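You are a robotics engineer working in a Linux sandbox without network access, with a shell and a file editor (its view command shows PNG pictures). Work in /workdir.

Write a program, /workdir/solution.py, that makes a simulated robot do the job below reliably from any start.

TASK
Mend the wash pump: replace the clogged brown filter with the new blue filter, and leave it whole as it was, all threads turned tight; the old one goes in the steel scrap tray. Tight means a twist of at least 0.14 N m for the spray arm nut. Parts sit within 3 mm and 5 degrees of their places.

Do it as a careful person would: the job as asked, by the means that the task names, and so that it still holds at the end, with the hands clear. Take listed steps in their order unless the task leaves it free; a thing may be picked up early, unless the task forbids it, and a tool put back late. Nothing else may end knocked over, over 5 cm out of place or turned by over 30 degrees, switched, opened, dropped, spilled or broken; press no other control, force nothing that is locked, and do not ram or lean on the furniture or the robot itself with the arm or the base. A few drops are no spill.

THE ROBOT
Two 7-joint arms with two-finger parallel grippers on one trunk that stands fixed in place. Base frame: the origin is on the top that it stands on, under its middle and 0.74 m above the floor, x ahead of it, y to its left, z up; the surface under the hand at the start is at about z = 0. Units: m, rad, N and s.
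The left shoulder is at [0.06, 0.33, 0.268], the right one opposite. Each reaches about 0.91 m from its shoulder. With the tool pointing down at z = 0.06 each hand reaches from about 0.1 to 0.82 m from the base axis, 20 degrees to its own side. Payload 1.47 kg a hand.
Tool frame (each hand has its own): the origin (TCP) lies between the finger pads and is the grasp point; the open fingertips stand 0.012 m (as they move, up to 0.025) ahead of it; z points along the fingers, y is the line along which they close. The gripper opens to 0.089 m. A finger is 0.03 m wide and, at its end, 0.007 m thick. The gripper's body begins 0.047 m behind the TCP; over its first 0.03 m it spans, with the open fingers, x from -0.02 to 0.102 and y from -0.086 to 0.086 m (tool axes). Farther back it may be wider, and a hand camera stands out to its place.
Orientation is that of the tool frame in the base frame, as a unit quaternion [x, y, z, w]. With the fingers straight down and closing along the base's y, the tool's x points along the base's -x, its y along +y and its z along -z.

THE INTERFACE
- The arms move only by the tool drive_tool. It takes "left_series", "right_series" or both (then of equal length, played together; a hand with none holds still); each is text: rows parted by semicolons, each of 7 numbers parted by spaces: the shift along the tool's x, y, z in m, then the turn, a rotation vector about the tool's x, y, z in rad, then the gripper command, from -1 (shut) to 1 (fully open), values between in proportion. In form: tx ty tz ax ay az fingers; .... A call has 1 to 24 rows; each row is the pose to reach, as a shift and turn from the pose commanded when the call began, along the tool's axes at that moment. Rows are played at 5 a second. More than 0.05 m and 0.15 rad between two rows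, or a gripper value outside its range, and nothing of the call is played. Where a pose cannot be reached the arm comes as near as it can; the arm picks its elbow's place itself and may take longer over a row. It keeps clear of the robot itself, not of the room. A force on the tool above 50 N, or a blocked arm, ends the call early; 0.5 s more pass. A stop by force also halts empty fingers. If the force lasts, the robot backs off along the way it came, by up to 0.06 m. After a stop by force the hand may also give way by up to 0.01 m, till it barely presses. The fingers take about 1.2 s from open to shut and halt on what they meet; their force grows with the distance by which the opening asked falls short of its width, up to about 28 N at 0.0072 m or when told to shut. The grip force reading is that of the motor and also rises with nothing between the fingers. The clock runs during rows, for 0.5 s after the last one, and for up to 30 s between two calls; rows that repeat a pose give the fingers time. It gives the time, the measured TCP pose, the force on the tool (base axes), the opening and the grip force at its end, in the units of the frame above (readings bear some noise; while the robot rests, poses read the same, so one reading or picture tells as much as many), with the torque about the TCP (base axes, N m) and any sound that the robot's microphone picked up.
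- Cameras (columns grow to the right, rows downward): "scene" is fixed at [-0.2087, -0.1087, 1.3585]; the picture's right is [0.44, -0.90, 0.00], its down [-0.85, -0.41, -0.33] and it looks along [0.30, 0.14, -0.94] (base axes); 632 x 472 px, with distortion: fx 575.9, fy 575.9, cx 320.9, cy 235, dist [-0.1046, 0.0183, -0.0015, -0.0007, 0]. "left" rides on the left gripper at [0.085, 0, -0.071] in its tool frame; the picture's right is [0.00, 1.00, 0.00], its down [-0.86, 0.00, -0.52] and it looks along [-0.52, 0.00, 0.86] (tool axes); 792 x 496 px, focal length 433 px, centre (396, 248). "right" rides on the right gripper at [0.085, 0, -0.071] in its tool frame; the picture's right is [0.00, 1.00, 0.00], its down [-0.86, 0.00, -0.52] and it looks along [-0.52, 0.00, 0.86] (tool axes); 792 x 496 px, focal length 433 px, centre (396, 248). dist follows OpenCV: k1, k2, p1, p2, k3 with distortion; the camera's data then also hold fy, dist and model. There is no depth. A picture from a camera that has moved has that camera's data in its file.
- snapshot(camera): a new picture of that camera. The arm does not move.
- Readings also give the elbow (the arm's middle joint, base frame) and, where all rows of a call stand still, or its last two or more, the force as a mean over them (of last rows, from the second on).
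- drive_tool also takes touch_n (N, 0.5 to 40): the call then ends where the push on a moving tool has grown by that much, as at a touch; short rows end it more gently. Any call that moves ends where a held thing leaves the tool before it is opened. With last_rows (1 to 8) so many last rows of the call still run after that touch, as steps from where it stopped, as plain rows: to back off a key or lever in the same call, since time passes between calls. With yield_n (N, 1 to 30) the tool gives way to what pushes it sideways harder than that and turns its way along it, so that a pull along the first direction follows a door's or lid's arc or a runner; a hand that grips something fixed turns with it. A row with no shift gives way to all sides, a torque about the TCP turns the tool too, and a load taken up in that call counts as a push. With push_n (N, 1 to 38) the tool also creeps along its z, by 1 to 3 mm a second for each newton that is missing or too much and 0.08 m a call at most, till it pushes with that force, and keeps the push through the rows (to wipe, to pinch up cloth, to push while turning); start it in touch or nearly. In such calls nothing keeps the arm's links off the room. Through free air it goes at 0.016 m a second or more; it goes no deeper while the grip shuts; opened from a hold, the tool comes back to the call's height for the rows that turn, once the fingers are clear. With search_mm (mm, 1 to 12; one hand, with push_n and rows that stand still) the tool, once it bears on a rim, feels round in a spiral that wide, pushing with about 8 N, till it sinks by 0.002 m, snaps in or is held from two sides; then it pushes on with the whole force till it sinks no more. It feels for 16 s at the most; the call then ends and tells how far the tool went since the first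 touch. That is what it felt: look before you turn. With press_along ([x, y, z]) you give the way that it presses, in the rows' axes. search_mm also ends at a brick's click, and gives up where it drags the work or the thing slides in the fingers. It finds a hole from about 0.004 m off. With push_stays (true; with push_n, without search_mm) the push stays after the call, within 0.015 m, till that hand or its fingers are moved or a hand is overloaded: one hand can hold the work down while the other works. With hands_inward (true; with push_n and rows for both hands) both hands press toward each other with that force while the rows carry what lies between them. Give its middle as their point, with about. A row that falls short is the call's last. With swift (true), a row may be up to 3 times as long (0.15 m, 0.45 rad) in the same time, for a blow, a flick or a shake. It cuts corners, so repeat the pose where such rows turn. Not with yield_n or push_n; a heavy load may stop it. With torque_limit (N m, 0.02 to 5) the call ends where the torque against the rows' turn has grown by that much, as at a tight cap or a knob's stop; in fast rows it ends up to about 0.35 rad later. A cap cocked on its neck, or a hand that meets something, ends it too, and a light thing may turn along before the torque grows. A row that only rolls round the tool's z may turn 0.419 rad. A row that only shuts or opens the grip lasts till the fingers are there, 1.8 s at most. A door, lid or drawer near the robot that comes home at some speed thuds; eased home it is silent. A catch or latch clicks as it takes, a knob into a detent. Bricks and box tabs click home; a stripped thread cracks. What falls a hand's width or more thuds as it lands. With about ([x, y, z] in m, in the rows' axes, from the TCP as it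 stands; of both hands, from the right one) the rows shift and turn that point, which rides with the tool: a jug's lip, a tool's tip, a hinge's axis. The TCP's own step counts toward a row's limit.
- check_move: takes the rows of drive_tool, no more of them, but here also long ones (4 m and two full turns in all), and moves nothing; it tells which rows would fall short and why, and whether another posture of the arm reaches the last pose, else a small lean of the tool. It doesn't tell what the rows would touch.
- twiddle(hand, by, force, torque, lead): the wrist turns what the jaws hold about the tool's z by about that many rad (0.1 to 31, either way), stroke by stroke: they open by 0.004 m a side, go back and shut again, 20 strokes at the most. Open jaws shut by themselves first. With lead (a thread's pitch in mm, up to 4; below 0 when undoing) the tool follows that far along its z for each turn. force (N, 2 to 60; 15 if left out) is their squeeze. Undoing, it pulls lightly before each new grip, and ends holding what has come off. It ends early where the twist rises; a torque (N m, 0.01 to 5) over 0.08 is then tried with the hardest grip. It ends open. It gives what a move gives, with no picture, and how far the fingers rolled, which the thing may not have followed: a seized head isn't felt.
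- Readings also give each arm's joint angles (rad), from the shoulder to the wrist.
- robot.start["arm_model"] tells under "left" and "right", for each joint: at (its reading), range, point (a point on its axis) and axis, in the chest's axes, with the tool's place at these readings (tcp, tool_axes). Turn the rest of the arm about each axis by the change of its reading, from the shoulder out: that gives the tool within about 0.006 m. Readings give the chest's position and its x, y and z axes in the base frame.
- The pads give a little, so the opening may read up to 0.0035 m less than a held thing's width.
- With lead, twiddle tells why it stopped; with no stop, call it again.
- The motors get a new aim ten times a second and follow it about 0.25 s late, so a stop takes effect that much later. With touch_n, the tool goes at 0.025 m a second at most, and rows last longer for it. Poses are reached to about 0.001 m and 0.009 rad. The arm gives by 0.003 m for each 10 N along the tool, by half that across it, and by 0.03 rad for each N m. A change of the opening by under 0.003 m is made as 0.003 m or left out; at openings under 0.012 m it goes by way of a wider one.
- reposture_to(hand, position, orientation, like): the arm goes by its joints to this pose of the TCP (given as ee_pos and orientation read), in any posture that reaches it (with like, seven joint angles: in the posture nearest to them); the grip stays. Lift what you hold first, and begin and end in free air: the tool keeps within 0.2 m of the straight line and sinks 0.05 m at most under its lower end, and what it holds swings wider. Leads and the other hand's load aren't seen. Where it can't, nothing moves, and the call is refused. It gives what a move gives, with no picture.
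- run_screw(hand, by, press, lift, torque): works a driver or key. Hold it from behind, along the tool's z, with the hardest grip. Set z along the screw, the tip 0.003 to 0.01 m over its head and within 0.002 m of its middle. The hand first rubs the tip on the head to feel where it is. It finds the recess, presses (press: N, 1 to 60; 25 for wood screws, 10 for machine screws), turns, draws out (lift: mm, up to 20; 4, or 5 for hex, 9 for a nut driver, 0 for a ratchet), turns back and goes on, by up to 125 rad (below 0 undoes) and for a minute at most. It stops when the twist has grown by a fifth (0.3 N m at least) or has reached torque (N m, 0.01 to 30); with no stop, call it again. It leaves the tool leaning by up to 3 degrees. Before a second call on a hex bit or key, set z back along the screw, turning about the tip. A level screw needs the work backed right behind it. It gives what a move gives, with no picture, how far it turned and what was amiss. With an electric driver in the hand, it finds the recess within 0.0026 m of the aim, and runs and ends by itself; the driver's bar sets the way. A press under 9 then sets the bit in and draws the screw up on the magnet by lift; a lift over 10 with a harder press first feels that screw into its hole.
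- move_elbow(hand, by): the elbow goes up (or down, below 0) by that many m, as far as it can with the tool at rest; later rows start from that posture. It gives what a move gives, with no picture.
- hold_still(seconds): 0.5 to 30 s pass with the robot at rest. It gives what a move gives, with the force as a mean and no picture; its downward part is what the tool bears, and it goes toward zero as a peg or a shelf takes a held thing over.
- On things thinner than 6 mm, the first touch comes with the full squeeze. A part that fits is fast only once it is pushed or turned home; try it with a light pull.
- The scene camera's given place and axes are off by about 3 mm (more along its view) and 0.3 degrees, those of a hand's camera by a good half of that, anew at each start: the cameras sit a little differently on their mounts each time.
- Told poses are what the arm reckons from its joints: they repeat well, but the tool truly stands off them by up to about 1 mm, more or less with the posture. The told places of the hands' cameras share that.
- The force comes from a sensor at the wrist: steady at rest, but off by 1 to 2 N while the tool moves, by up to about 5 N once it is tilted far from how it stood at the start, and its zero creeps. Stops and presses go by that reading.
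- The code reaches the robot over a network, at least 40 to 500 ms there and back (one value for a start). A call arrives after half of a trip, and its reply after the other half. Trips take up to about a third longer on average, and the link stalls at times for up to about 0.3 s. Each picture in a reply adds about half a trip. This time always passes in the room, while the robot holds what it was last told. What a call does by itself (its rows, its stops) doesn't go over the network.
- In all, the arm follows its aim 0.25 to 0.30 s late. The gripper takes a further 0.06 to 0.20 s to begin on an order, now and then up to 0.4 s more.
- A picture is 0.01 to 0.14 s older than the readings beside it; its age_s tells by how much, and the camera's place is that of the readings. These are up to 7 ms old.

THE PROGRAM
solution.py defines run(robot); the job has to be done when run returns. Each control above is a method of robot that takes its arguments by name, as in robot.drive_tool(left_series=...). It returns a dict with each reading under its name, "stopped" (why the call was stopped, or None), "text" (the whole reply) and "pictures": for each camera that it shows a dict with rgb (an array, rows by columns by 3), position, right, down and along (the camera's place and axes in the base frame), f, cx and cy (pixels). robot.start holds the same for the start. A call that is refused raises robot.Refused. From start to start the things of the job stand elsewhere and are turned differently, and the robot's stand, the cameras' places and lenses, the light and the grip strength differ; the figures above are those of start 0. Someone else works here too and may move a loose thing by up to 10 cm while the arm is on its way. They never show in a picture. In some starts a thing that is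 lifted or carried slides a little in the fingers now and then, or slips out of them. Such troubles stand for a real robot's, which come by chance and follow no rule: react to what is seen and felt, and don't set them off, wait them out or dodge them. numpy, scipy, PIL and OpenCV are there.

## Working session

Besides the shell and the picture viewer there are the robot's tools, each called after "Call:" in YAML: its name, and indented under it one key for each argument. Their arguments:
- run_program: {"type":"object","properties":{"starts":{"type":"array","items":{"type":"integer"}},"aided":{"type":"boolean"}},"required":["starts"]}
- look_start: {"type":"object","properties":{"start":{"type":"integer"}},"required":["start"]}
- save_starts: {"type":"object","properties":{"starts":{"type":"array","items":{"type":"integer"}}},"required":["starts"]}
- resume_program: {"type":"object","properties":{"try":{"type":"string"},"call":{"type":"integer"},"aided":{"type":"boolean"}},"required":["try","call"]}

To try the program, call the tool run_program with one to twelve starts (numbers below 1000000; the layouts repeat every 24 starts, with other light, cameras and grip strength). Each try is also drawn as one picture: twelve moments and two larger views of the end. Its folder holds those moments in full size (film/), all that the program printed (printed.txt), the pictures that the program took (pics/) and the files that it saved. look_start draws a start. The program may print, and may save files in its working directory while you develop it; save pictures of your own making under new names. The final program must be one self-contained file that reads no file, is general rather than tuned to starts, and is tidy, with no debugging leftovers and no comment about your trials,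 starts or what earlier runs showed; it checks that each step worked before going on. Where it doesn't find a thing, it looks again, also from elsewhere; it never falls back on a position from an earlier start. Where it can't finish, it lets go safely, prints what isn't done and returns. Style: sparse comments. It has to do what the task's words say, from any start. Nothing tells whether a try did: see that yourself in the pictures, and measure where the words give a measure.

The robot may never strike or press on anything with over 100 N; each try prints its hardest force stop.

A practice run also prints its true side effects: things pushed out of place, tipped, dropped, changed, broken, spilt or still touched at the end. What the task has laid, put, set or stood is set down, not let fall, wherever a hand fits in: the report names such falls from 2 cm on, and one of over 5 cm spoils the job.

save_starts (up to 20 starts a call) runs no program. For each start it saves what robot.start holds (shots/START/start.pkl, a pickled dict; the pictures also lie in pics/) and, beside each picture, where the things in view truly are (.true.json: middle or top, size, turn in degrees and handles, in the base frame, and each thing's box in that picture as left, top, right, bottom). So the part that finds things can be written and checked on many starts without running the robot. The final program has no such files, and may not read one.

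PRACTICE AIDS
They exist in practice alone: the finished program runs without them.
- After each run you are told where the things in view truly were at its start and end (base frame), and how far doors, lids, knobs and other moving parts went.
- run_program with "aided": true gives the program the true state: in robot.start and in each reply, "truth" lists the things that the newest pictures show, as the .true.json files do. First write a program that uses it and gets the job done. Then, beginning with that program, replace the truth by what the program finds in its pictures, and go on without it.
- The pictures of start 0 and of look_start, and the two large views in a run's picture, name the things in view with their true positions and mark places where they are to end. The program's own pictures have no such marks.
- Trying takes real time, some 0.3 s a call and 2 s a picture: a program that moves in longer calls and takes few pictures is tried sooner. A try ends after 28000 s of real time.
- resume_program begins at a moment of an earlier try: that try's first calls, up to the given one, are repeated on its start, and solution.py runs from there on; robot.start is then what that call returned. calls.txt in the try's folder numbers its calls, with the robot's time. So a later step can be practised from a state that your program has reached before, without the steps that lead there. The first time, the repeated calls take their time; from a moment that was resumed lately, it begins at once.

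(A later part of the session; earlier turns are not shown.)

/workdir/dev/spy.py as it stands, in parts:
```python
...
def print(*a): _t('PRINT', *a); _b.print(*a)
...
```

View /tmp/me.png

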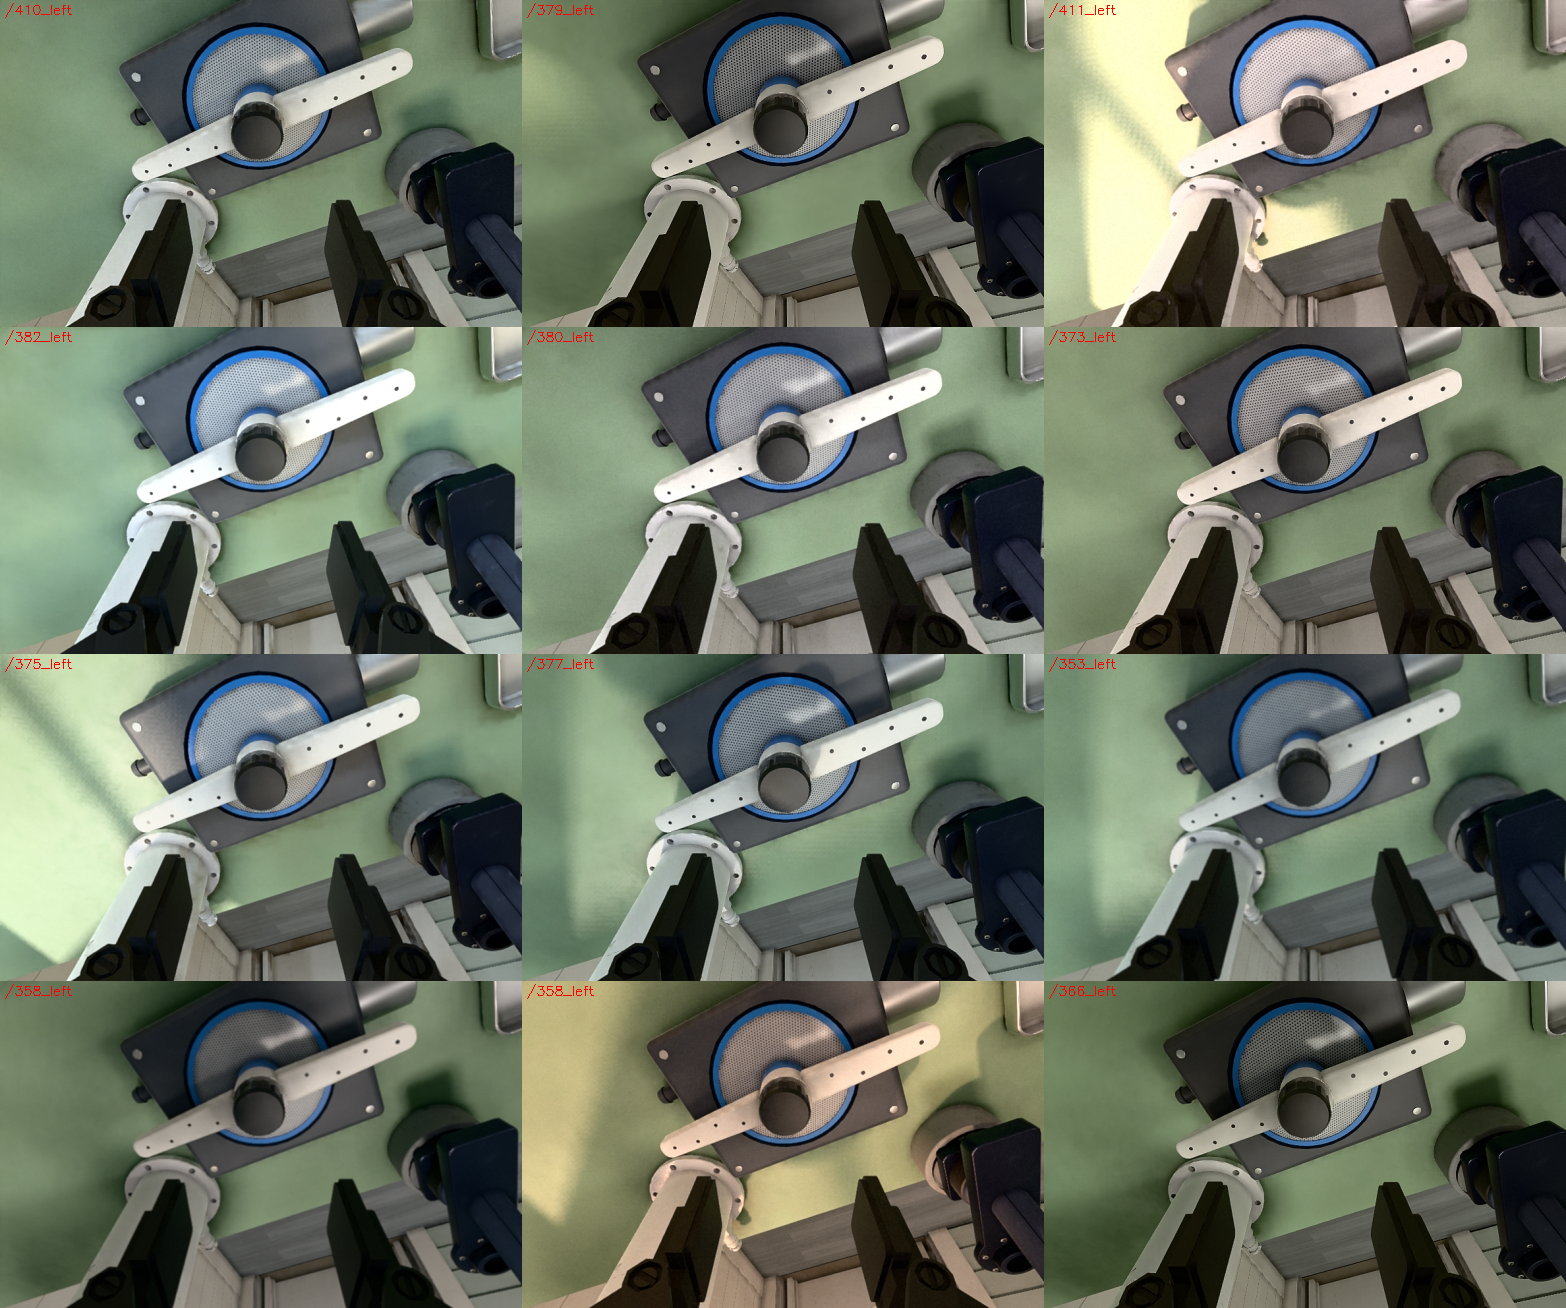

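```bash
cd /workdir; sed -n 860,1470p solution.py
```

```text
    width: float
    opening: float
    by_hub: bool
    upright: bool


class Job:
    STROKE = 2.1     # the wrist turns this far to either side of the radius
    TIGHT = 0.24     # N m, well over what is asked and under what turns the pump on the table

    def __init__(self, robot):
        self.robot = robot
        reading = dict(robot.start)
        self.hand, self.helper = Hand(robot, "left", reading), Hand(robot, "right", reading)
        self.scene = Scene(robot, self.hand, [self.hand.shoulder, self.helper.shoulder])
        self.things = self.scene.things
        self.arm_yaw = 0.0
        self.gripped_width = 0.0
        self.blocked = []   # tool poses that the fingers couldn't get down to

    # Moving about

    def azimuth(self, pose):
        return self.hand.polar(pose)[1]

    def out_at(self, azimuth, radius, z, roll=0.0, lean=0.0):
        offset = [radius * np.cos(azimuth), radius * np.sin(azimuth), z]
        return Pose.tool(self.hand.shoulder * [1, 1, 0] + offset, azimuth + roll, lean)

    def over(self, pose, z, roll=0.0):
        return Pose.tool(pose.at_height(z).p, self.azimuth(pose) + roll)

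    def check_hold(self):
        name = self.scene.held
        if name and self.hand.width < self.gripped_width - 0.005:
            self.things[name] = self.hand.pose @ self.scene.in_hand
            self.scene.held = None
            self.hand.rest(1.0)
            raise Trouble(f"the {name} slipped out of the fingers")

    def move(self, waypoints, within=0.0006, hand=None):
        hand = hand or self.hand
        stopped = hand.follow(waypoints)
        if not stopped:
            hand.settle(waypoints[-1], within)
        if hand is self.hand:
            self.check_hold()
        if stopped:
            raise Trouble(f"the {hand.side} hand was stopped on its way: {stopped}")

    def feel_to(self, goal, force):
        touched = self.hand.feel_to(goal, force)
        self.check_hold()
        return touched

    def travel(self, goal, hand=None):
        hand = hand or self.hand
        outline = gripper_outline(max(hand.width, hand.opening))
        if hand is self.hand and self.scene.held:
            outline = np.vstack([outline, self.scene.in_hand.apply(part_outline(self.scene.held))])
        routes = plan_routes(hand, hand.pose, goal, outline, self.scene.terrain())
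        route = next((route for route in routes[:5] if hand.can_follow(route)), None)
        if route is None:
            raise Trouble(f"there is no clear way for the {hand.side} hand")
        self.move(route, 0.002, hand)

    def rise_to(self, z):
        if self.hand.pose.p[2] < z:
            self.move([self.hand.pose.at_height(z)], within=0.01)

    def unwind(self):
        """Brings the elbow back on top if it has swung far round."""
        if abs(self.hand.read("joint angles")[2]) > 1.2:
            azimuth = self.azimuth(self.hand.pose)
            goal = self.out_at(azimuth, 0.46, 0.37)
            self.travel(goal)
            with suppress(self.robot.Refused):
                self.hand.reposture(goal, like=[-azimuth, 0, 0, 1.7, 0, 1.4, 0])

    # Finding things

    def views_from(self, poses):
        views = []
        for pose in poses:
            try:
                self.travel(pose)
            except Trouble:
                continue
            views.append(self.scene.look())
        if not views:
            raise Trouble("the hand can't get to a place to look from")
        return views

    def sweep(self, wide):
        stops = (((-1.0, 0.5), (-0.6, 0.54), (-0.1, 0.5), (0.5, 0.46), (1.3, 0.36)) if wide
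                 else ((1.0, 0.32), (0.3, 0.38), (-0.45, 0.38), (-1.1, 0.46)))
        return self.views_from([self.out_at(azimuth, radius, 0.36, lean=-0.35) for azimuth, radius in stops])

    def examine(self, name, near):
        radius, azimuth, *_ = self.hand.polar(near)
        views = self.views_from([self.out_at(azimuth, np.clip(radius, 0.21, 0.62), max(near.p[2], 0.01) + 0.2, roll)
                                 for roll in (1.6, 0, -1.6)])
        return self.scene.verify(name, views, near)

    def locate(self, name, views, near=None):
        scene = self.scene
        if name not in PARTS:
            return scene.search(name, views, near)
        if scene.on_post(name) and not scene.confirm(PUMP, views, keep=False):
            scene.search(PUMP, views, near)
        return any(self.examine(name, suspect.pose) for suspect in scene.suspects(name, views, near, 0.18))

    def find_again(self, name):
        """Looks for a thing that isn't where it was: first round its last place, then over the whole table."""
        last = self.things[self.scene.lie(name)]
        radius, azimuth, *_ = self.hand.polar(last)
        self.rise_to(0.2)
        if not self.scene.held:
            self.hand.opening = FULL_OPENING
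        views = self.views_from([self.out_at(azimuth + side * 0.06 / radius, np.clip(radius + 0.02, 0.26, 0.55), 0.33,
                                             side * 0.5, lean=-0.25) for side in (-1, 1)])
        if not self.locate(name, views, last):
            self.find_anywhere(name, views)

    def find_anywhere(self, name, views=()):
        for wide in (False, True):
            views = [*views, *self.sweep(wide)]
            if self.locate(name, views):
                return
        raise Trouble(f"the {name} is nowhere to be seen")

    def survey(self):
        scene = self.scene
        self.helper.follow([self.helper.pose.at_height(0.38), Pose.tool([0.36, -0.2, 0.38], 2.2),
                            Pose.tool([0.34, -0.39, 0.33], 1.1)])
        self.rise_to(0.36)
        views = []
        for wide in (False, True):
            views += self.sweep(wide)
            if scene.search(LEAFLET, views):
                break
        if not scene.search(PUMP, views):
            self.find_anywhere(PUMP)
        self.study_pump()
        for view in views:
            view.set_mount(scene.mount)
        if LEAFLET in self.things:
            scene.confirm(LEAFLET, views, reach=0.012, slack=0.002)
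        for name in (TRAY, NEW):
            if not scene.search(name, views):
                self.find_anywhere(name)
        scene.mark_bare(views)

    def study_pump(self):
        """Measures the pump from several sides, and with it how the camera sits on the hand."""
        scene = self.scene
        for name in (OLD, ARM, NUT):
            self.things[name] = self.things[PUMP].at_height(PARTS[name].seat)
        for _ in range(3):
            views = self.views_from([self.over(self.things[PUMP], z, roll)
                                     for z, roll in ((0.26, 0), (0.2, 1.9), (0.2, 0), (0.2, -1.9))])
            scene.calibrate(views)
            if all(scene.confirm(PUMP, [view], keep=False) for view in views) and scene.confirm(PUMP, views):
                break
            self.find_again(PUMP)
        else:
            raise Trouble("the pump can't be measured")
        scene.update(ARM, fit(ARM, scene.guess_on_post(ARM, views), views, scene.solids(ARM), level=1e-5).pose)
        self.arm_yaw = self.things[ARM].yaw - self.things[PUMP].yaw

    # Taking a part

    def plan_grasp(self, name):
        """By the hub, upright and along the radius, or as near to that as the surroundings allow."""
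        part, pose = PARTS[name], self.things[name]
        radial = wrap(self.azimuth(pose) - pose.yaw)
        headings = (sorted((0.0, np.pi), key=lambda heading: abs(wrap(heading - radial))) if name in BARS
                    else [radial + roll for roll in (0, 0.5, -0.5, 1, -1, 1.5, -1.5, 2, -2)])
        offsets = (0, 0.055, -0.055, 0.04, -0.04, 0.08, -0.08, 0.1, -0.1, 0.115, -0.115) if name in BARS else (0,)
        leans = (0, 0.1, -0.1, 0.2, -0.2, 0.3, -0.3, 0.4, -0.4, 0.5, -0.5)
        terrain = self.scene.terrain(name, *((PUMP, *PARTS) if self.scene.on_post(name) else ()))
        plays = ((0.016, 0.005), (0.008, 0.001))
        for (play, margin), offset, lean, heading in product(plays, offsets, leans, headings):
            width = part.blade if offset else part.width
            grasp = Pose.tool([offset, 0, part.grip + 0.012 * abs(lean)], heading, lean)
            tool = pose @ grasp
            if any(all(difference(tool, other) < (0.012, 0.25)) for other in self.blocked):
                continue
            if self.hand.reaches(tool) and terrain.headroom(tool.apply(gripper_outline(width + play)), margin) > 0:
                return Grasp(grasp, width, width + play, by_hub=not offset, upright=not lean)
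        raise Trouble(f"the {name} lies where the hand can't take it")

    def still_there(self, name, keep=True):
        """Looks at a part on the way to it, and searches for it if it has gone."""
        scene = self.scene
        views = [scene.look()]
        if scene.on_post(name):
            if name == NUT:
                name = PUMP
            elif keep:
                scene.confirm(PUMP, views)
        if scene.confirm(name, views, keep, level=0.02 if keep else 0.001):
            return True
        self.find_again(name)
        return False

    def approach(self, name, grasp, look_closely):
        """Brings the open fingers round the part, looking on the way; False if it has been moved meanwhile."""
        self.hand.opening = FULL_OPENING
        self.travel(self.things[name] @ grasp.tool.shifted(0.09 * UP))
        if not self.still_there(name):
            return False
        self.hand.opening = grasp.opening
        self.move([self.things[name] @ grasp.tool.shifted(0.045 * UP)])
        if look_closely and not self.still_there(name, keep=grasp.by_hub):
            return False
        tool = self.things[name] @ grasp.tool
        self.hand.settle(self.things[name] @ grasp.tool.shifted(0.045 * UP))
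        if self.feel_to(tool, 4) and self.hand.error(tool)[0] > 0.004:
            if not self.scene.on_post(name):
                self.blocked.append(tool)
            self.find_again(name)
            return False
        return not look_closely or self.still_there(name, keep=False)

    def grip(self, name, width):
        opening = self.hand.opening
        self.hand.set_opening(0)
        self.gripped_width = self.hand.width
        if abs(self.gripped_width - width) > 0.004:
            self.hand.set_opening(opening)
            raise Trouble(f"the fingers didn't close on the {name}")

    def hold(self, name):
        """Notes that the part now rides with the hand, in the middle between the fingers."""
        in_hand = self.hand.pose.inverse() @ self.things[name]
        self.scene.held, self.scene.in_hand = name, in_hand.shifted([0, -in_hand.p[1], 0])

    def take(self, name):
        """Grips a part as it lies and lifts it; gives the grasp."""
        scene, hand = self.scene, self.hand
        self.unwind()
        look_closely = True
        for _ in range(4):
            name = scene.lie(name)
            before, grasp = self.things[name], self.plan_grasp(name)
            if self.approach(name, grasp, look_closely):
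                break
            # A part that is found again in the same place just shows badly from close by.
            look_closely = apart(before, self.things[scene.lie(name)]) > 0.005
        else:
            raise Trouble(f"the {name} can't be got at")
        self.blocked.clear()
        self.grip(name, grasp.width)
        on_post = scene.on_post(name)
        if name == NUT and on_post:
            self.unscrew()
        self.hold(name)
        rise = STUD_TOP + 0.015 - self.things[name].p[2] if on_post else 0.03
        if self.feel_to(hand.pose.shifted(rise * UP), 9):
            self.let_go()
            raise Trouble(f"the {name} doesn't come free")
        if name == NUT and on_post:
            hand.raise_elbow()
        scene.look()
        return grasp

    def fetch(self, name):
        """Takes a part by its hub and right way up. One that lies awkwardly is laid on a free place first."""
        for _ in range(5):
            grasp = self.take(name)
            if grasp.by_hub and (name != ARM or self.scene.arm_upright):
                return
            if grasp.by_hub and grasp.upright:
                self.turn_over()
            self.lay_down()
            self.find_again(name)
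        raise Trouble(f"the {name} can't be gripped properly")

    # Turning the spray arm over

    def meeting_place(self):
        """Where the spray arm's middle can be held out to the helper, and the helper's pose at its tip."""
        terrain, outline = self.scene.terrain(), gripper_outline(0.05)
        for z in np.arange(0.28, 0.42, 0.02):
            place = self.out_at(-0.1, 0.26, z)
            middle = Pose.flat(*place.p, self.helper.polar(place)[1])
            tip = middle @ Pose.tool([-0.11, 0, 0], 0, lean=-np.pi / 2)
            points = [tip.backed(back).spun(roll).apply(outline) for roll in (-1.6, 0, 1.6) for back in (0, 0.1)]
            if terrain.headroom(np.vstack([*points, middle.apply(part_outline(ARM)) - 0.03 * UP]), 0.02) > 0.02:
                return middle, tip
        raise Trouble("there is no room to turn the spray arm over")

    def turn_over(self):
        """The helper takes the held spray arm by a tip, rolls it until its nozzles are up and gives it back."""
        scene, helper = self.scene, self.helper
        if scene.in_hand.R[0, 0] < 0:
            scene.in_hand = scene.in_hand.spun(np.pi)
        middle, tip = self.meeting_place()
        place = middle.shifted(-PARTS[scene.held].height / 2 * UP)
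        self.travel(self.tool_at(place))
        scene.look()
        self.move([self.tool_at(place)], within=0.001)
        across = 0.0 if scene.held == TOPPLED else -np.pi / 2
        with self.helper_out():
            self.travel(tip.backed(0.06), helper)
            self.move([tip.backed(0.06).spun(across), tip.spun(across)], 0.001, helper)
            helper.set_opening(0)
            self.check_hold()
            if abs(helper.width - PARTS[TOPPLED].blade) > 0.005:
                raise Trouble("the right hand didn't get hold of the spray arm")
            self.let_go()
            self.roll_upright(middle, tip)
            self.take_back()

    @contextmanager
    def helper_out(self):
        """Points the helper ahead for a while. It tips in its shoulder's plane, or else its wrist would flip."""
        helper = self.helper
        rest, foot = helper.pose, helper.shoulder * [1, 1, 0]
        down, ahead = Pose.tool(foot + [0.45, 0, 0.38], 0), Pose.tool(foot + [0.6, 0, 0.38], 0, lean=-np.pi / 2)
        helper.opening = 0.05
        helper.follow([down])
        helper.raise_elbow()
        helper.follow([ahead])
        try:
            yield
        finally:
            helper.set_opening(0.05)
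            clear = helper.pose.backed(0.06)
            helper.follow([clear, Pose.tool(clear.p, np.arctan2(clear.R[1, 2], clear.R[0, 2]), lean=-np.pi / 2)])
            self.travel(ahead, helper)
            helper.raise_elbow()
            helper.follow([down, rest])

    def roll_upright(self, middle, tip):
        scene = self.scene
        for way in ([tip.spun(-np.pi / 2)], [tip, tip.spun(np.pi / 2)]):
            self.move(way, 0.001, self.helper)
            scene.update(ARM, middle.shifted(-PARTS[ARM].height / 2 * UP))
            views = [scene.look()]
            if not scene.confirm(ARM, views, reach=0.01, rise=0.006, tilt=0.06):
                raise Trouble("the spray arm isn't seen in the right hand")
            scene.arm_upright = scene.shows_nozzles(views)
            if scene.arm_upright:
                return

    def take_back(self):
        part = PARTS[ARM]
        tool = self.things[ARM] @ Pose.tool(part.grip * UP, 0)
        self.hand.opening = part.width + 0.024
        self.move([tool.shifted(0.045 * UP)], within=0.001)
        self.feel_to(tool, 4)
        self.grip(ARM, part.width)
        self.hold(ARM)

    # Setting a part down

    def parking_place(self, name):
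        """A free, well seen place on the table near the pump, with room for the hand."""
        tool = self.scene.in_hand.inverse()
        footprint = part_outline(name)
        outline = np.vstack([tool.apply(gripper_outline(PARTS[name].width + 0.025)), footprint])
        outline[:, 2] = np.maximum(outline[:, 2], 0.002)
        cells = self.scene.cells[self.scene.bare]
        offset = cells[:, :2] - self.hand.shoulder[:2]
        radius, azimuth = np.hypot(*offset.T), np.arctan2(offset[:, 1], offset[:, 0])
        distance = np.linalg.norm(cells - self.things[PUMP].p, axis=1)
        terrain, places = self.scene.terrain(), []
        for yaw in np.arange(24) * np.pi / 12:
            spin, roll = Pose.flat(0, 0, 0, yaw), abs(wrap(yaw + tool.yaw - azimuth))
            usable = (radius > 0.24) & (radius < 0.55) & (roll < 1.9) & (offset[:, 0] > 0.05)
            usable &= np.hypot(*(offset + spin.apply(tool.p)[:2]).T) > 0.22
            points = cells[usable][:, None] + spin.apply(outline)
            crowding = sum(terrain.headroom(points, margin) < 0 for margin in (0.03, 0.045))
            unseen = 1 - self.scene.bare_share(points[:, -len(footprint):])
            cost = (distance + 0.08 * roll + 1.5 * np.maximum(0.3 - radius, 0))[usable] + 0.06 * crowding + 2 * unseen
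            cost[(terrain.headroom(points, 0.018) < 0) | (unseen > 0.3)] = np.inf
            if np.isfinite(cost).any():
                places.append((cost.min(), spin.shifted(cells[usable][cost.argmin()])))
        if not places:
            raise Trouble(f"there is no free place for the {name}")
        return min(places, key=lambda place: place[0])[1]

    def place_on(self, name, base):
        """Where the held part is to rest in the tray or on the pump, turned so that the hand gets there."""
        pose = self.things[base].at_height(TRAY_FLOOR if base == TRAY else PARTS[name].seat)
        tool = self.scene.in_hand.inverse()
        radial = self.azimuth(pose) - (pose @ tool).yaw
        yaws = self.arm_yaw + np.array([0, np.pi]) if name == ARM else radial + np.array([0, 0.8, -0.8, 1.6, -1.6])
        place = next((pose.spun(yaw) for yaw in yaws if self.hand.reaches(pose.spun(yaw) @ tool)), None)
        if place is None or (name == NUT and tool.tilt < np.pi - 0.05):
            raise Trouble(f"the {name} has to be gripped anew")
        return place

    def tool_at(self, place):
        return place @ self.scene.in_hand.inverse()

    def height_of_held(self):
        return (self.hand.pose @ self.scene.in_hand).p[2]

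    def lower(self, place, force=4):
        """Lowers the held part until it bears; gives how far that is above its place."""
        self.feel_to(self.hand.pose.at_height(self.tool_at(place).p[2] - 0.005), force)
        return self.height_of_held() - place.p[2]

    def comes_down(self, place):
        tolerance = 0.018 if self.scene.held == TOPPLED else 0.008
        return any(self.lower(place) < tolerance for _ in range(2))

    def release(self):
        if not self.hand.opening:
            self.hand.set_opening(self.hand.width + 0.018)

    def let_go(self):
        self.things[self.scene.held] = (self.hand.pose @ self.scene.in_hand).levelled()
        self.scene.held = None
        self.release()
        self.move([self.hand.pose.shifted(0.08 * UP)], within=0.005)

    def lay_down(self):
        name = self.scene.held
        place = self.parking_place(name)
        self.travel(self.tool_at(place).shifted(0.025 * UP))
        self.scene.look()
        self.move([self.tool_at(place).shifted(0.025 * UP)], within=0.002)
        if not self.comes_down(place):
            self.scene.bare &= np.linalg.norm(self.scene.cells - place.p, axis=2) > 0.05
            raise Trouble(f"something is in the way under the {name}")
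        self.let_go()
        self.things[name] = self.things[name].at_height(0.0)

    def park(self, name):
        self.lay_down()
        if not self.scene.confirm(name, [self.scene.look()]):
            self.find_again(name)

    def bring_over(self, name, base, z):
        """Holds the part at height z right over its place on the base, and gives that place."""
        for _ in range(4):
            self.travel(self.tool_at(self.place_on(name, base).at_height(z)))
            if self.scene.confirm(base, [self.scene.look()]):
                place = self.place_on(name, base)
                self.move([self.tool_at(place.at_height(z))], within=0.0004)
                return place
            self.find_again(base)
        raise Trouble(f"the {base} can't be made out")

    def scrap(self, name):
        place = self.bring_over(name, TRAY, TRAY_RIM + 0.02)
        if not self.comes_down(place):
            raise Trouble(f"the {name} doesn't go down into the tray")
        self.let_go()
        if not self.scene.confirm(name, [self.scene.look()], rise=0.003):
            self.find_again(name)
        if not self.scene.in_tray(name):
            raise Trouble(f"the {name} isn't in the tray")

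    def thread_on(self, name, depth, tolerance):
        """Lowers the held part over the post until its underside is at the given height."""
        place = self.bring_over(name, PUMP, STUD_TOP + 0.014).at_height(depth)
        for force, search in ((4, 0), (8, 2), (8, 4), (8, 0)):
            if self.lower(place, force) < tolerance:
                return
            self.scene.look()
            if self.height_of_held() - depth < tolerance:
                return
            if search:
                self.hand.feel_for_hole(search)
                self.check_hold()
        self.feel_to(self.tool_at(place.at_height(STUD_TOP + 0.014)), 9)
        raise Trouble(f"the {name} doesn't go over the post")

    def seat(self, name):
        self.thread_on(name, PARTS[name].seat, 0.003)
        self.let_go()
        if not self.is_seated(name, [self.scene.look()]):
            raise Trouble(f"the {name} doesn't sit right")

    def is_seated(self, name, views):
        """Whether the part lies level round the post. Blur makes it look higher, so its height is left to feel."""
        if not (self.scene.confirm(PUMP, views) and self.scene.confirm(name, views, rise=0.004)):
            return False
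        place = self.things[PUMP].inverse() @ self.things[name]
        askew = abs(wrap(2 * (place.yaw - self.arm_yaw))) / 2 if name == ARM else 0.0
        return np.hypot(*place.p[:2]) < 0.005 and abs(place.p[2] - PARTS[name].seat) < 0.01 and askew < 0.06

    # The nut

    def regrip(self, roll):
        """Opens, turns the wrist back, centres it on the stud and grips the nut again."""
        hand = self.hand
        hand.set_opening(0.052)
        hand.roll(hand.polar(hand.pose)[2] - roll)
        self.scene.confirm(PUMP, [self.scene.look()])
        hand.settle(self.over(self.things[PUMP], self.things[NUT].p[2] + PARTS[NUT].grip, roll))
        self.grip(NUT, PARTS[NUT].width)

    def turn_nut(self, angle, **options):
        """Turns the gripped nut, inwards if the angle is positive, and follows its thread."""
        before = self.hand.polar(self.hand.pose)[2]
        stopped = self.hand.roll(angle, angle / (2 * np.pi) * PITCH, **options)
        turned = before - self.hand.polar(self.hand.pose)[2]
        height = self.things[NUT].p[2] - turned / (2 * np.pi) * PITCH
        self.things[NUT] = self.things[NUT].at_height(np.clip(height, PARTS[NUT].seat, STUD_TOP))
        return stopped

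    def unscrew(self):
        hand = self.hand
        for _ in range(20):
            self.turn_nut(hand.polar(hand.pose)[2] - self.STROKE)
            if not hand.feel_to(hand.pose.shifted(0.004 * UP), 4, 0.002):
                self.things[NUT] = self.things[PUMP].at_height(hand.pose.p[2] - PARTS[NUT].grip)
                return
            self.regrip(-self.STROKE)
        raise Trouble("the nut doesn't come off")

    def draw_tight(self):
        """Turns on in small steps; whether the twist rose to that of a tight nut."""
        twists = [0.0]
        for _ in range(25):
            self.hand.roll(0.02)
            twists.append(self.hand.read("wrist_torque")[2])
            if np.mean(twists[-2:]) > self.TIGHT:
                return True
        return False

    def screw_on(self, name):
        hand, seat = self.hand, PARTS[name].seat
        self.thread_on(name, STUD_TOP - 0.003, 0.002)
        self.things[name], self.scene.held = self.things[PUMP].at_height(STUD_TOP - 0.003), None
        for _ in range(20):
            if self.turn_nut(hand.polar(hand.pose)[2] + self.STROKE, torque_limit=0.15) and self.draw_tight():
                break
            self.regrip(self.STROKE)
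        else:
            raise Trouble("the nut doesn't get tight")
        hand.set_opening(0.06)
        self.move([hand.pose.shifted(0.08 * UP)], within=0.005)
        if self.things[name].p[2] > seat + 0.002:
            raise Trouble("the nut went tight before it was down")

    # The job

    def transfer(self, name, deliver, attempts=7):
        for attempt in range(attempts):
            try:
                if attempt:
                    if self.scene.held:
                        self.lay_down()
                    self.release()
                    self.find_again(name)
                self.fetch(name)
                return deliver(name)
            except (Trouble, self.robot.Refused) as trouble:
                if attempt == attempts - 1:
                    raise
                print(f"Trying again: {trouble}.")

    def inspect(self):
        scene = self.scene
        views = self.views_from([self.over(self.things[TRAY], 0.2)])
        if not (scene.confirm(OLD, views, rise=0.003) and scene.in_tray(OLD)):
            self.find_again(TRAY)
            self.find_again(OLD)
            if not scene.in_tray(OLD):
                self.transfer(OLD, self.scrap)
        views = self.views_from([self.over(self.things[PUMP], 0.23, roll) for roll in (-0.6, 0.6)])
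        self.things[NEW] = self.things[PUMP].at_height(PARTS[NEW].seat)
        if not self.is_seated(NEW, views):
            raise Trouble("the blue filter isn't seen in its place")
        arm = refit(ARM, self.things[ARM], views, scene.solids(ARM), level=1e-5)
        if abs(wrap(2 * (arm.pose.yaw - self.things[PUMP].yaw - self.arm_yaw))) / 2 > np.radians(5):
            raise Trouble("the spray arm has turned")

    def withdraw(self):
        """Sets down what is held and takes the open hand up."""
        hand = self.hand
        with suppress(Trouble, self.robot.Refused):
            if self.scene.held:
                self.lay_down()
        with suppress(Trouble, self.robot.Refused):
            if self.scene.held:
                hand.feel_to(hand.pose.at_height(0.02), 4)
            self.release()
            hand.follow([hand.pose.at_height(max(hand.pose.p[2], 0.3))])

    def steps(self):
        return [
            ("find the pump, the tray and the blue filter", self.survey),
            ("take the nut off", lambda: self.transfer(NUT, self.park)),
            ("take the spray arm off", lambda: self.transfer(ARM, self.park)),
            ("put the brown filter in the tray", lambda: self.transfer(OLD, self.scrap)),
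            ("fit the blue filter", lambda: self.transfer(NEW, self.seat)),
            ("refit the spray arm", lambda: self.transfer(ARM, self.seat)),
            ("screw the nut tight", lambda: self.transfer(NUT, self.screw_on)),
            ("check the result", self.inspect),
        ]


def run(robot):
    job = Job(robot)
    steps = job.steps()
    try:
        while steps:
            steps[0][1]()
            steps.pop(0)
        print("The pump has its new filter, the nut is tight and the old filter is in the tray.")
    except Exception as trouble:
        print(f"Stopped: {trouble}. Not done: {'; '.join(title for title, _ in steps)}.")
    job.withdraw()
```

```bash
cd /workdir; ls dev dev/keep; cat dev/build.sh; grep -ln "wrist_torque" dev/*.py; ls runs/045_start6007; sed -n 285,303p runs/045_start6007/calls.txt
```

```text
dev:
aided.py
askew.py
base0.py
blur.py
build.sh
cal.pkl
data.py
drop1.py
drop2.py
drops.py
e1.py
e2.py
e3.py
e4.py
e5.py
e6.py
e7.py
e8.py
ed1.py
ed2.py
ed3.py
ed4.py
ed5.py
ed6.py
ed7.py
ed8.py
ed9.py
exp1.py
keep
kin.py
lib.py
m1_base.py
m2_hand.py
m3_plan.py
m4_see.py
m5_scene.py
m6_job.py
miss.py
mkres.py
mont.py
mounts.pkl
o1.txt
o2.txt
o3.txt
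plan.py
res.py
spy.py
sub.py
t0.py
t1.py
t10.py
t11.py
t12.py
t13.py
t14.py
t15.py
t16.py
t17.py
t18.py
t19.py
t2.py
t20.py
t21.py
t22.py
t23.py
t24.py
t25.py
t26.py
t27.py
t28.py
t29.py
t3.py
t30.py
t31.py
t32.py
t33.py
t34.py
t35.py
t36.py
t4.py
t5.py
t6.py
t7.py
t8.py
t9.py
vis.py

dev/keep:
m1_base.py
m2_hand.py
m3_plan.py
m4_see.py
m5_scene.py
m6_job.py
v1_final.py
v2_final.py
v3_final.py
v4_final.py
v5_final.py
cd /workdir/dev
python - "$@" <<'Q'
import sys
parts=[open(f).read().strip('\n') for f in ('m1_base.py','m2_hand.py','m3_plan.py','m4_see.py','m5_scene.py','m6_job.py')]
s='\n\n\n'.join(parts)+'\n'
if sys.argv[1]=='dev': s+=open('spy.py').read()
for extra in sys.argv[2:]: s+=open(extra).read()
open('/workdir/solution.py','w').write(s)
compile(s,'solution.py','exec')
Q
wc -l /workdir/solution.py
dev/aided.py
dev/base0.py
dev/e6.py
dev/e7.py
dev/e8.py
dev/m6_job.py
dev/res.py
dev/spy.py
calls.txt
film
film.png
pics
printed.txt
solution.py
285 443.8 s snapshot
286 445.6 s drive_tool
287 448.5 s drive_tool
288 450.1 s drive_tool
289 453.1 s drive_tool
290 453.3 s snapshot
291 454.4 s drive_tool
292 455.4 s drive_tool
293 456.4 s drive_tool
294 457.8 s drive_tool
295 460.7 s drive_tool
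296 462.5 s drive_tool
297 465.5 s drive_tool
298 465.7 s snapshot
299 466.8 s drive_tool
300 468.4 s drive_tool
301 470.4 s drive_tool
302 471.4 s drive_tool
303 472.4 s drive_tool
```

```bash
cd /workdir; cat dev/spy.py; echo -------; cat dev/e8.py; echo ------; cat dev/e7.py | head -60; sed -n 296,326p runs/045_start6007/calls.txt; echo; tail -40 runs/045_start6005/calls.txt
```

```text
# ---- development logging only ----
import json as _json, builtins as _b, time as _time, traceback as _tb, inspect as _insp
_NAMES = {'spray arm nut': NUT, 'white spray arm': ARM, 'clogged brown filter': OLD, 'blue filter': NEW, 'wash pump': PUMP, 'steel scrap tray': TRAY, 'leaflet': LEAFLET}
_S = dict(clock=0, truth={}, centre={}, log=[], n=0, job=None)
def _t(*a): open('trace.txt', 'a').write('%4d %6.1f ' % (_S['n'], _S['clock']) + ' '.join(str(x) for x in a) + '\n')
def print(*a): _t('PRINT', *a); _b.print(*a)
def _where():
    return '>'.join(f.function for f in _insp.stack(0)[::-1] if f.function in vars(Job) and f.function not in ('transfer', 'move', 'feel_to'))
class _Spy:
    def __init__(s, r): s.r = r; s.start = r.start; s.Refused = r.Refused
    def __getattr__(s, k):
        def call(**kw):
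            _S['n'] += 1
            r = getattr(s.r, k)(**kw)
            if 'left_ee_pos' in r:
                _S['clock'] = r['clock']
                open('calls2.txt', 'a').write(f"{_S['n']} {k} {_where()} t={r['clock']} {r['left_ee_pos']} q={r['left_joint angles']} F={r['left_ft_force']} T={r['left_wrist_torque']} w={r['left_gripper_width']} {'R %s %s %s %s' % (r['right_ee_pos'], r['right_joint angles'], r['right_ft_force'], r['right_gripper_width']) if 'right_series' in kw else ''} {(r['stopped'] or '')[:90]} {[l for l in r['text'].split(chr(10)) if 'sound' in l or 'heard' in l]}\n")
            elif k == 'check_move' and 'fall short' in r['text']: _t('check_move', r['text'][:200].replace('\n', ' '))
            if k == 'snapshot':
                j = _S['job']; pic = r['pictures'][kw['camera']]; name = 'd%03d_%s' % (len(_S['log']), _where().replace('>', '-'))
                for t in r.get('truth', []):
                    n = _NAMES.get(t['name'])
                    if n:
                        p = Pose.flat(t['centre'][0], t['centre'][1], t['foot_top_z'][0], np.radians(t['yaw']))
                        _S['centre'][n] = np.array(t['centre']); _S['truth'][n] = (p @ Pose.flat(-0.009, 0, 0) if n == PUMP else p, t['tilt'])
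                cv2.imwrite(name + '.jpg', pic['rgb'][:, :, ::-1], [1, 97])
                _S['log'].append(dict(name=name, cam='left', held=j.scene.held, truth=r.get('truth', []), tcp=j.hand.pose.p.tolist(), R=j.hand.pose.R.tolist(), width=j.hand.width, mount=j.scene.mount.tolist(),
                                      believed={n: [p.p.tolist(), p.R.tolist()] for n, p in j.things.items()}, pic={a: np.asarray(v).tolist() for a, v in pic.items() if a != 'rgb'}))
                _json.dump(_S['log'], open('log.json', 'w'))
                _t('look', name)
            return r
        return call
def _err(n, p):
    m = ARM if n == TOPPLED else n
    if m not in _S['truth']: return p.p.round(4)
    q, tilt = _S['truth'][m]
    if tilt > 3 and n in PARTS: q = Pose(_S['centre'][m] - p.R[:, 2] * PARTS[n].height / 2, q.R)
    return f'{p.p.round(4)} err {((p.p - q.p) * 1000).round(1)} yaw {np.degrees(wrap(2 * (p.yaw - q.yaw))) / 2 * (n not in (NUT, OLD, NEW)):.1f} tilt {np.degrees(p.tilt):.1f}/{tilt}'
def _wrap(cls, name, after):
    f = getattr(cls, name)
    def g(self, *a, **k):
        r = f(self, *a, **k); after(self, r, *a, **k); return r
    setattr(cls, name, g)
_wrap(Scene, 'believes', lambda s, r, si, v: _S.get('quiet') or _t('   ', 'yes' if r else 'NO ', si.name, 'sup %.2f seen %.2f doubt %.2f' % (si.support, si.seen, si.doubt * 1000), _err(si.name, si.pose)))
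_wrap(Scene, 'measure_grip', lambda s, r, v: _t('    grip', s.held, (s.in_hand.p * 1000).round(1), _err(s.held, s.hand.pose @ s.in_hand)))
_wrap(Scene, 'calibrate', lambda s, r, v: _t('mount', (s.mount * 1000).round(1)))
_wrap(Job, 'lower', lambda s, r, p, *a: _t('lower', s.scene.held, round(r * 1000, 1), s.hand.read('ft_force')))
_wrap(Job, 'parking_place', lambda s, r, n: _t('parking', n, r.p, round(np.degrees(r.yaw))))
_wrap(Job, 'turn_nut', lambda s, r, *a, **k: _t('turn', round(a[0], 2), s.things[NUT].p[2].round(4), s.hand.read('ft_force'), s.hand.read('wrist_torque'), (r or '')[:70]))
_wrap(Job, 'draw_tight', lambda s, r: _t('tight', r, s.hand.read('wrist_torque')))
_wrap(Hand, 'feel_for_hole', lambda s, r, mm: print('hole search', mm))
_wrap(Hand, 'reposture', lambda s, r, *a, **k: _t('reposture', s.side, s.read('joint angles'), s.reading['stopped']))
_wrap(Job, 'find_again', lambda s, r, n: print('found again', s.scene.lie(n), _err(s.scene.lie(n), s.things[s.scene.lie(n)]), 'up' if s.scene.arm_upright else 'DOWN'))
_sus = Scene.suspects
def _suspects(s, *a):
    _S['quiet'] = True; t0 = _time.time(); r = _sus(s, *a); _S['quiet'] = False
    _t('suspects %.0fs' % (_time.time() - t0), *['\n          %s %.2f %.1f %s' % (x.name, x.support, x.seen, _err(x.name, x.pose)) for x in r]); return r
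Scene.suspects = _suspects
_wrap(Scene, 'shows_nozzles', lambda s, r, v: _t('nozzles', r))
_wrap(Job, 'plan_grasp', lambda s, r, n: _t('grasp', n, r.tool.p, 'tilt %.2f' % (np.pi - r.tool.tilt), r.opening))
_wrap(Job, 'turn_over', lambda s, r: print('turned over'))
_wrap(Job, 'meeting_place', lambda s, r: _t('meet', r[0].p))
_wrap(Job, '__init__', lambda s, r, robot: _S.update(job=s))
_run = run
def run(robot):
    np.set_printoptions(suppress=True, precision=4)
    _run(_Spy(robot))
-------
def run(robot):
    b=B(robot); pi=np.pi
    def roll(a,g,step=0.4,dz=0,**kw):
        n=int(np.ceil(abs(a)/step))
        rows=[[0,0,dz*(i+1)/n,0,0,a*(i+1)/n,g] for i in range(n)]
        b.last=robot.drive_tool(left_series=b.txt(rows),**kw); 
    def sh():
        l=b.last; print(l['clock'],l['left_ee_pos'],'yaw %.3f'%(Rot.from_quat(l['left_orientation'])*down(0).inv()).as_rotvec()[2],l['left_ft_force'],l['left_wrist_torque'],l['left_gripper_width'],(l['stopped'] or '')[:90],[x for x in l['text'].split('\n') if 'sound' in x or 'heard' in x])
    def nut():
        r=b.snap('left')
        print('   ',[(t['centre'],t['yaw']) for t in r['truth'] if t['name'] in('spray arm nut','wash pump','white spray arm')])
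    for k in range(22):
        roll(0.05,-1); sh()
        if k%6==5: nut()
        if 'crack' in b.last['text']: print(b.last['text'][-300:]); break
    nut()
------
def run(robot):
    b=B(robot); pi=np.pi
    def roll(a,g,step=0.4,dz=0,**kw):
        n=int(np.ceil(abs(a)/step))
        rows=[[0,0,dz*(i+1)/n,0,0,a*(i+1)/n,g] for i in range(n)]
        b.last=robot.drive_tool(left_series=b.txt(rows),**kw); 
    def sh():
        l=b.last; print(l['clock'],l['left_ee_pos'],'yaw %.3f'%(Rot.from_quat(l['left_orientation'])*down(0).inv()).as_rotvec()[2],l['left_ft_force'],l['left_wrist_torque'],l['left_gripper_width'],(l['stopped'] or '')[:90],[x for x in l['text'].split('\n') if 'sound' in x or 'heard' in x])
    def nut():
        r=b.snap('left')
        print('   ',[(t['centre'],t['yaw']) for t in r['truth'] if t['name'] in('spray arm nut','wash pump','white spray arm')])
    roll(-5.0,W(0.05)); sh()
    b.grip_to('left',-1)
    for k in range(75):
        roll(0.05,-1,dz=0.05/6.283*0.0015); sh()
        if k%6==5: nut()
        if 'crack' in b.last['text']: print(b.last['text'][-300:]); break
    nut()
296 462.5 s drive_tool
297 465.5 s drive_tool
298 465.7 s snapshot
299 466.8 s drive_tool
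300 468.4 s drive_tool
301 470.4 s drive_tool
302 471.4 s drive_tool
303 472.4 s drive_tool
304 473.3 s drive_tool
305 474.5 s drive_tool
306 475.4 s drive_tool
307 476.4 s drive_tool
308 477.4 s drive_tool
309 478.4 s drive_tool
310 479.3 s drive_tool
311 480.3 s drive_tool
312 481.3 s drive_tool
313 482.2 s drive_tool
314 483.2 s drive_tool
315 484.2 s drive_tool
316 485.1 s drive_tool
317 486.1 s drive_tool
318 487.1 s drive_tool
319 488.1 s drive_tool
320 489.1 s drive_tool
321 490.0 s drive_tool
322 491.4 s drive_tool
323 492.8 s drive_tool
324 493.0 s check_move
325 497.2 s drive_tool
326 497.4 s snapshot

294 389.1 s snapshot
295 390.0 s drive_tool
296 390.8 s drive_tool
297 392.7 s drive_tool
298 395.4 s drive_tool
299 396.6 s drive_tool
300 399.4 s drive_tool
301 399.4 s snapshot
302 400.3 s drive_tool
303 401.1 s drive_tool
304 401.9 s drive_tool
305 403.8 s drive_tool
306 405.6 s drive_tool
307 406.4 s drive_tool
308 407.1 s drive_tool
309 407.9 s drive_tool
310 408.7 s drive_tool
311 409.4 s drive_tool
312 410.2 s drive_tool
313 411.0 s drive_tool
314 411.8 s drive_tool
315 412.6 s drive_tool
316 413.3 s drive_tool
317 414.1 s drive_tool
318 414.9 s drive_tool
319 415.6 s drive_tool
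320 416.4 s drive_tool
321 417.2 s drive_tool
322 418.6 s drive_tool
323 419.7 s drive_tool
324 419.8 s check_move
325 423.8 s drive_tool
326 423.9 s snapshot
327 424.1 s check_move
328 428.0 s drive_tool
329 428.1 s snapshot
330 428.2 s check_move
331 431.6 s drive_tool
332 431.6 s snapshot
333 433.2 s drive_tool
```

```bash
cd /workdir; cat > dev/undo_probe.py <<'E'
import numpy as np
def run(robot):
    def row(a, g): return robot.drive_tool(left_series=f"0 0 0 0 0 {a} {g}")
    def nut():
        r = robot.snapshot(camera='left')
        print('   ', [(t['name'], t['centre'], t['yaw']) for t in r.get('truth', []) if t['name'] in ('spray arm nut', 'wash pump', 'white spray arm')])
    s = robot.start
    print('begin', s['left_gripper_width'], s['left_wrist_torque'], s['left_ft_force'])
    nut()
    r = row(0, -1); print('gripped', r['left_gripper_width'], r['left_gripper_force'], r['left_wrist_torque'])
    for k in range(24):
        r = row(-0.02 if k < 16 else -0.06, -1); print(k, r['left_wrist_torque'], r['left_ft_force'])
        if k % 8 == 7: nut()
E
cp dev/undo_probe.py solution.py
```

```text
(no output)
```

Call:
resume_program:
  try: "045_start6007"
  call: 322
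  aided: true

```text
start 6007: the program ran to its end; ended at 518 s after 29 calls; force stops 0; side effects: pump nut is still touched; picture: runs/046_start6007/film.png
truly, at the start (base frame, m): blue filter middle [0.279, 0.452, 0.015], turned 147.0 degrees; white spray arm middle [0.17, 0.15, 0.087], turned -90.0 degrees; spray arm nut middle [0.17, 0.15, 0.11], turned -90.0 degrees; clogged brown filter middle [0.17, 0.15, 0.061], turned -90.0 degrees; pump scrap top [0.2, -0.16, 0.004], turned -90.0 degrees; leaflet middle [0.512, 0.044, 0.133], turned -101.0 degrees; wash pump middle [0.17, 0.141, 0.057], turned -90.0 degrees; steel scrap tray middle [0.2, -0.16, 0.011], turned -90.0 degrees
truly, at the end (base frame, m): blue filter middle [0.17, 0.149, 0.061], turned 57.0 degrees; white spray arm middle [0.17, 0.15, 0.087], turned -90.0 degrees; spray arm nut middle [0.17, 0.15, 0.11], turned -11.0 degrees; clogged brown filter middle [0.201, -0.161, 0.019], turned -105.0 degrees; pump scrap top [0.2, -0.16, 0.004], turned -90.0 degrees; wash pump middle [0.17, 0.142, 0.057], turned -90.0 degrees; steel scrap tray middle [0.2, -0.16, 0.011], turned -90.0 degrees; leaflet middle [0.512, 0.044, 0.133], turned -101.0 degrees
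begin 0.0603 [0.01, 0.04, -0.01] [0.3, -0.1, 0.5]
    [('white spray arm', [0.17, 0.15, 0.087], -90.0), ('spray arm nut', [0.17, 0.15, 0.11], -57.0), ('wash pump', [0.17, 0.142, 0.057], -90.0)]
gripped 0.0372 26.6 [-0.01, 0.04, -0.02]
0 [0.02, 0.05, -0.26] [0.4, 0.0, 0.6]
1 [0.0, 0.03, -0.25] [0.2, 0.0, 0.5]
2 [-0.02, 0.04, -0.25] [0.2, 0.1, 0.5]
3 [-0.02, 0.04, -0.25] [0.4, 0.3, 0.4]
4 [-0.01, 0.05, -0.25] [0.7, 0.3, 0.6]
5 [0.0, 0.03, -0.25] [0.6, 0.4, 0.5]
6 [0.0, 0.05, -0.22] [0.6, 0.3, 0.6]
7 [0.02, 0.04, -0.24] [0.3, 0.0, 0.6]
    [('white spray arm', [0.17, 0.15, 0.087], -90.0), ('spray arm nut', [0.17, 0.15, 0.11], -48.0), ('wash pump', [0.17, 0.142, 0.057], -90.0)]
8 [0.02, 0.05, -0.21] [0.2, -0.1, 0.5]
9 [0.01, 0.02, -0.21] [0.0, 0.0, 0.3]
10 [0.01, 0.02, -0.19] [0.2, 0.1, 0.7]
11 [0.02, 0.05, -0.18] [0.7, 0.2, 0.6]
12 [0.05, 0.05, -0.17] [0.5, 0.0, 0.6]
13 [0.0, 0.04, -0.16] [0.3, -0.1, 0.3]
14 [0.02, 0.08, -0.16] [0.5, -0.2, 0.4]
15 [-0.01, 0.06, -0.13] [0.1, 0.0, 0.4]
    [('white spray arm', [0.17, 0.15, 0.087], -90.0), ('spray arm nut', [0.17, 0.15, 0.11], -39.0), ('wash pump', [0.17, 0.142, 0.057], -90.0)]
16 [0.02, 0.05, -0.11] [0.6, 0.2, 0.6]
17 [0.01, 0.06, -0.07] [0.6, -0.1, 0.3]
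18 [0.0, 0.07, -0.03] [0.6, 0.2, 0.5]
19 [0.03, 0.03, -0.04] [-0.1, -0.2, 0.6]
20 [0.0, 0.06, -0.03] [0.5, 0.1, 0.4]
21 [0.02, 0.04, -0.04] [0.0, -0.4, 0.4]
22 [0.03, 0.05, -0.04] [0.4, 0.0, 0.6]
23 [-0.02, 0.07, -0.04] [0.3, 0.1, 0.6]
    [('white spray arm', [0.17, 0.15, 0.087], -90.0), ('spray arm nut', [0.17, 0.15, 0.11], -11.0), ('wash pump', [0.17, 0.142, 0.057], -90.0)]
```

```bash
cd /workdir; cp dev/keep/v5_final.py solution.py; cmp solution.py dev/keep/v5_final.py && echo restored
```

```text
restored
```

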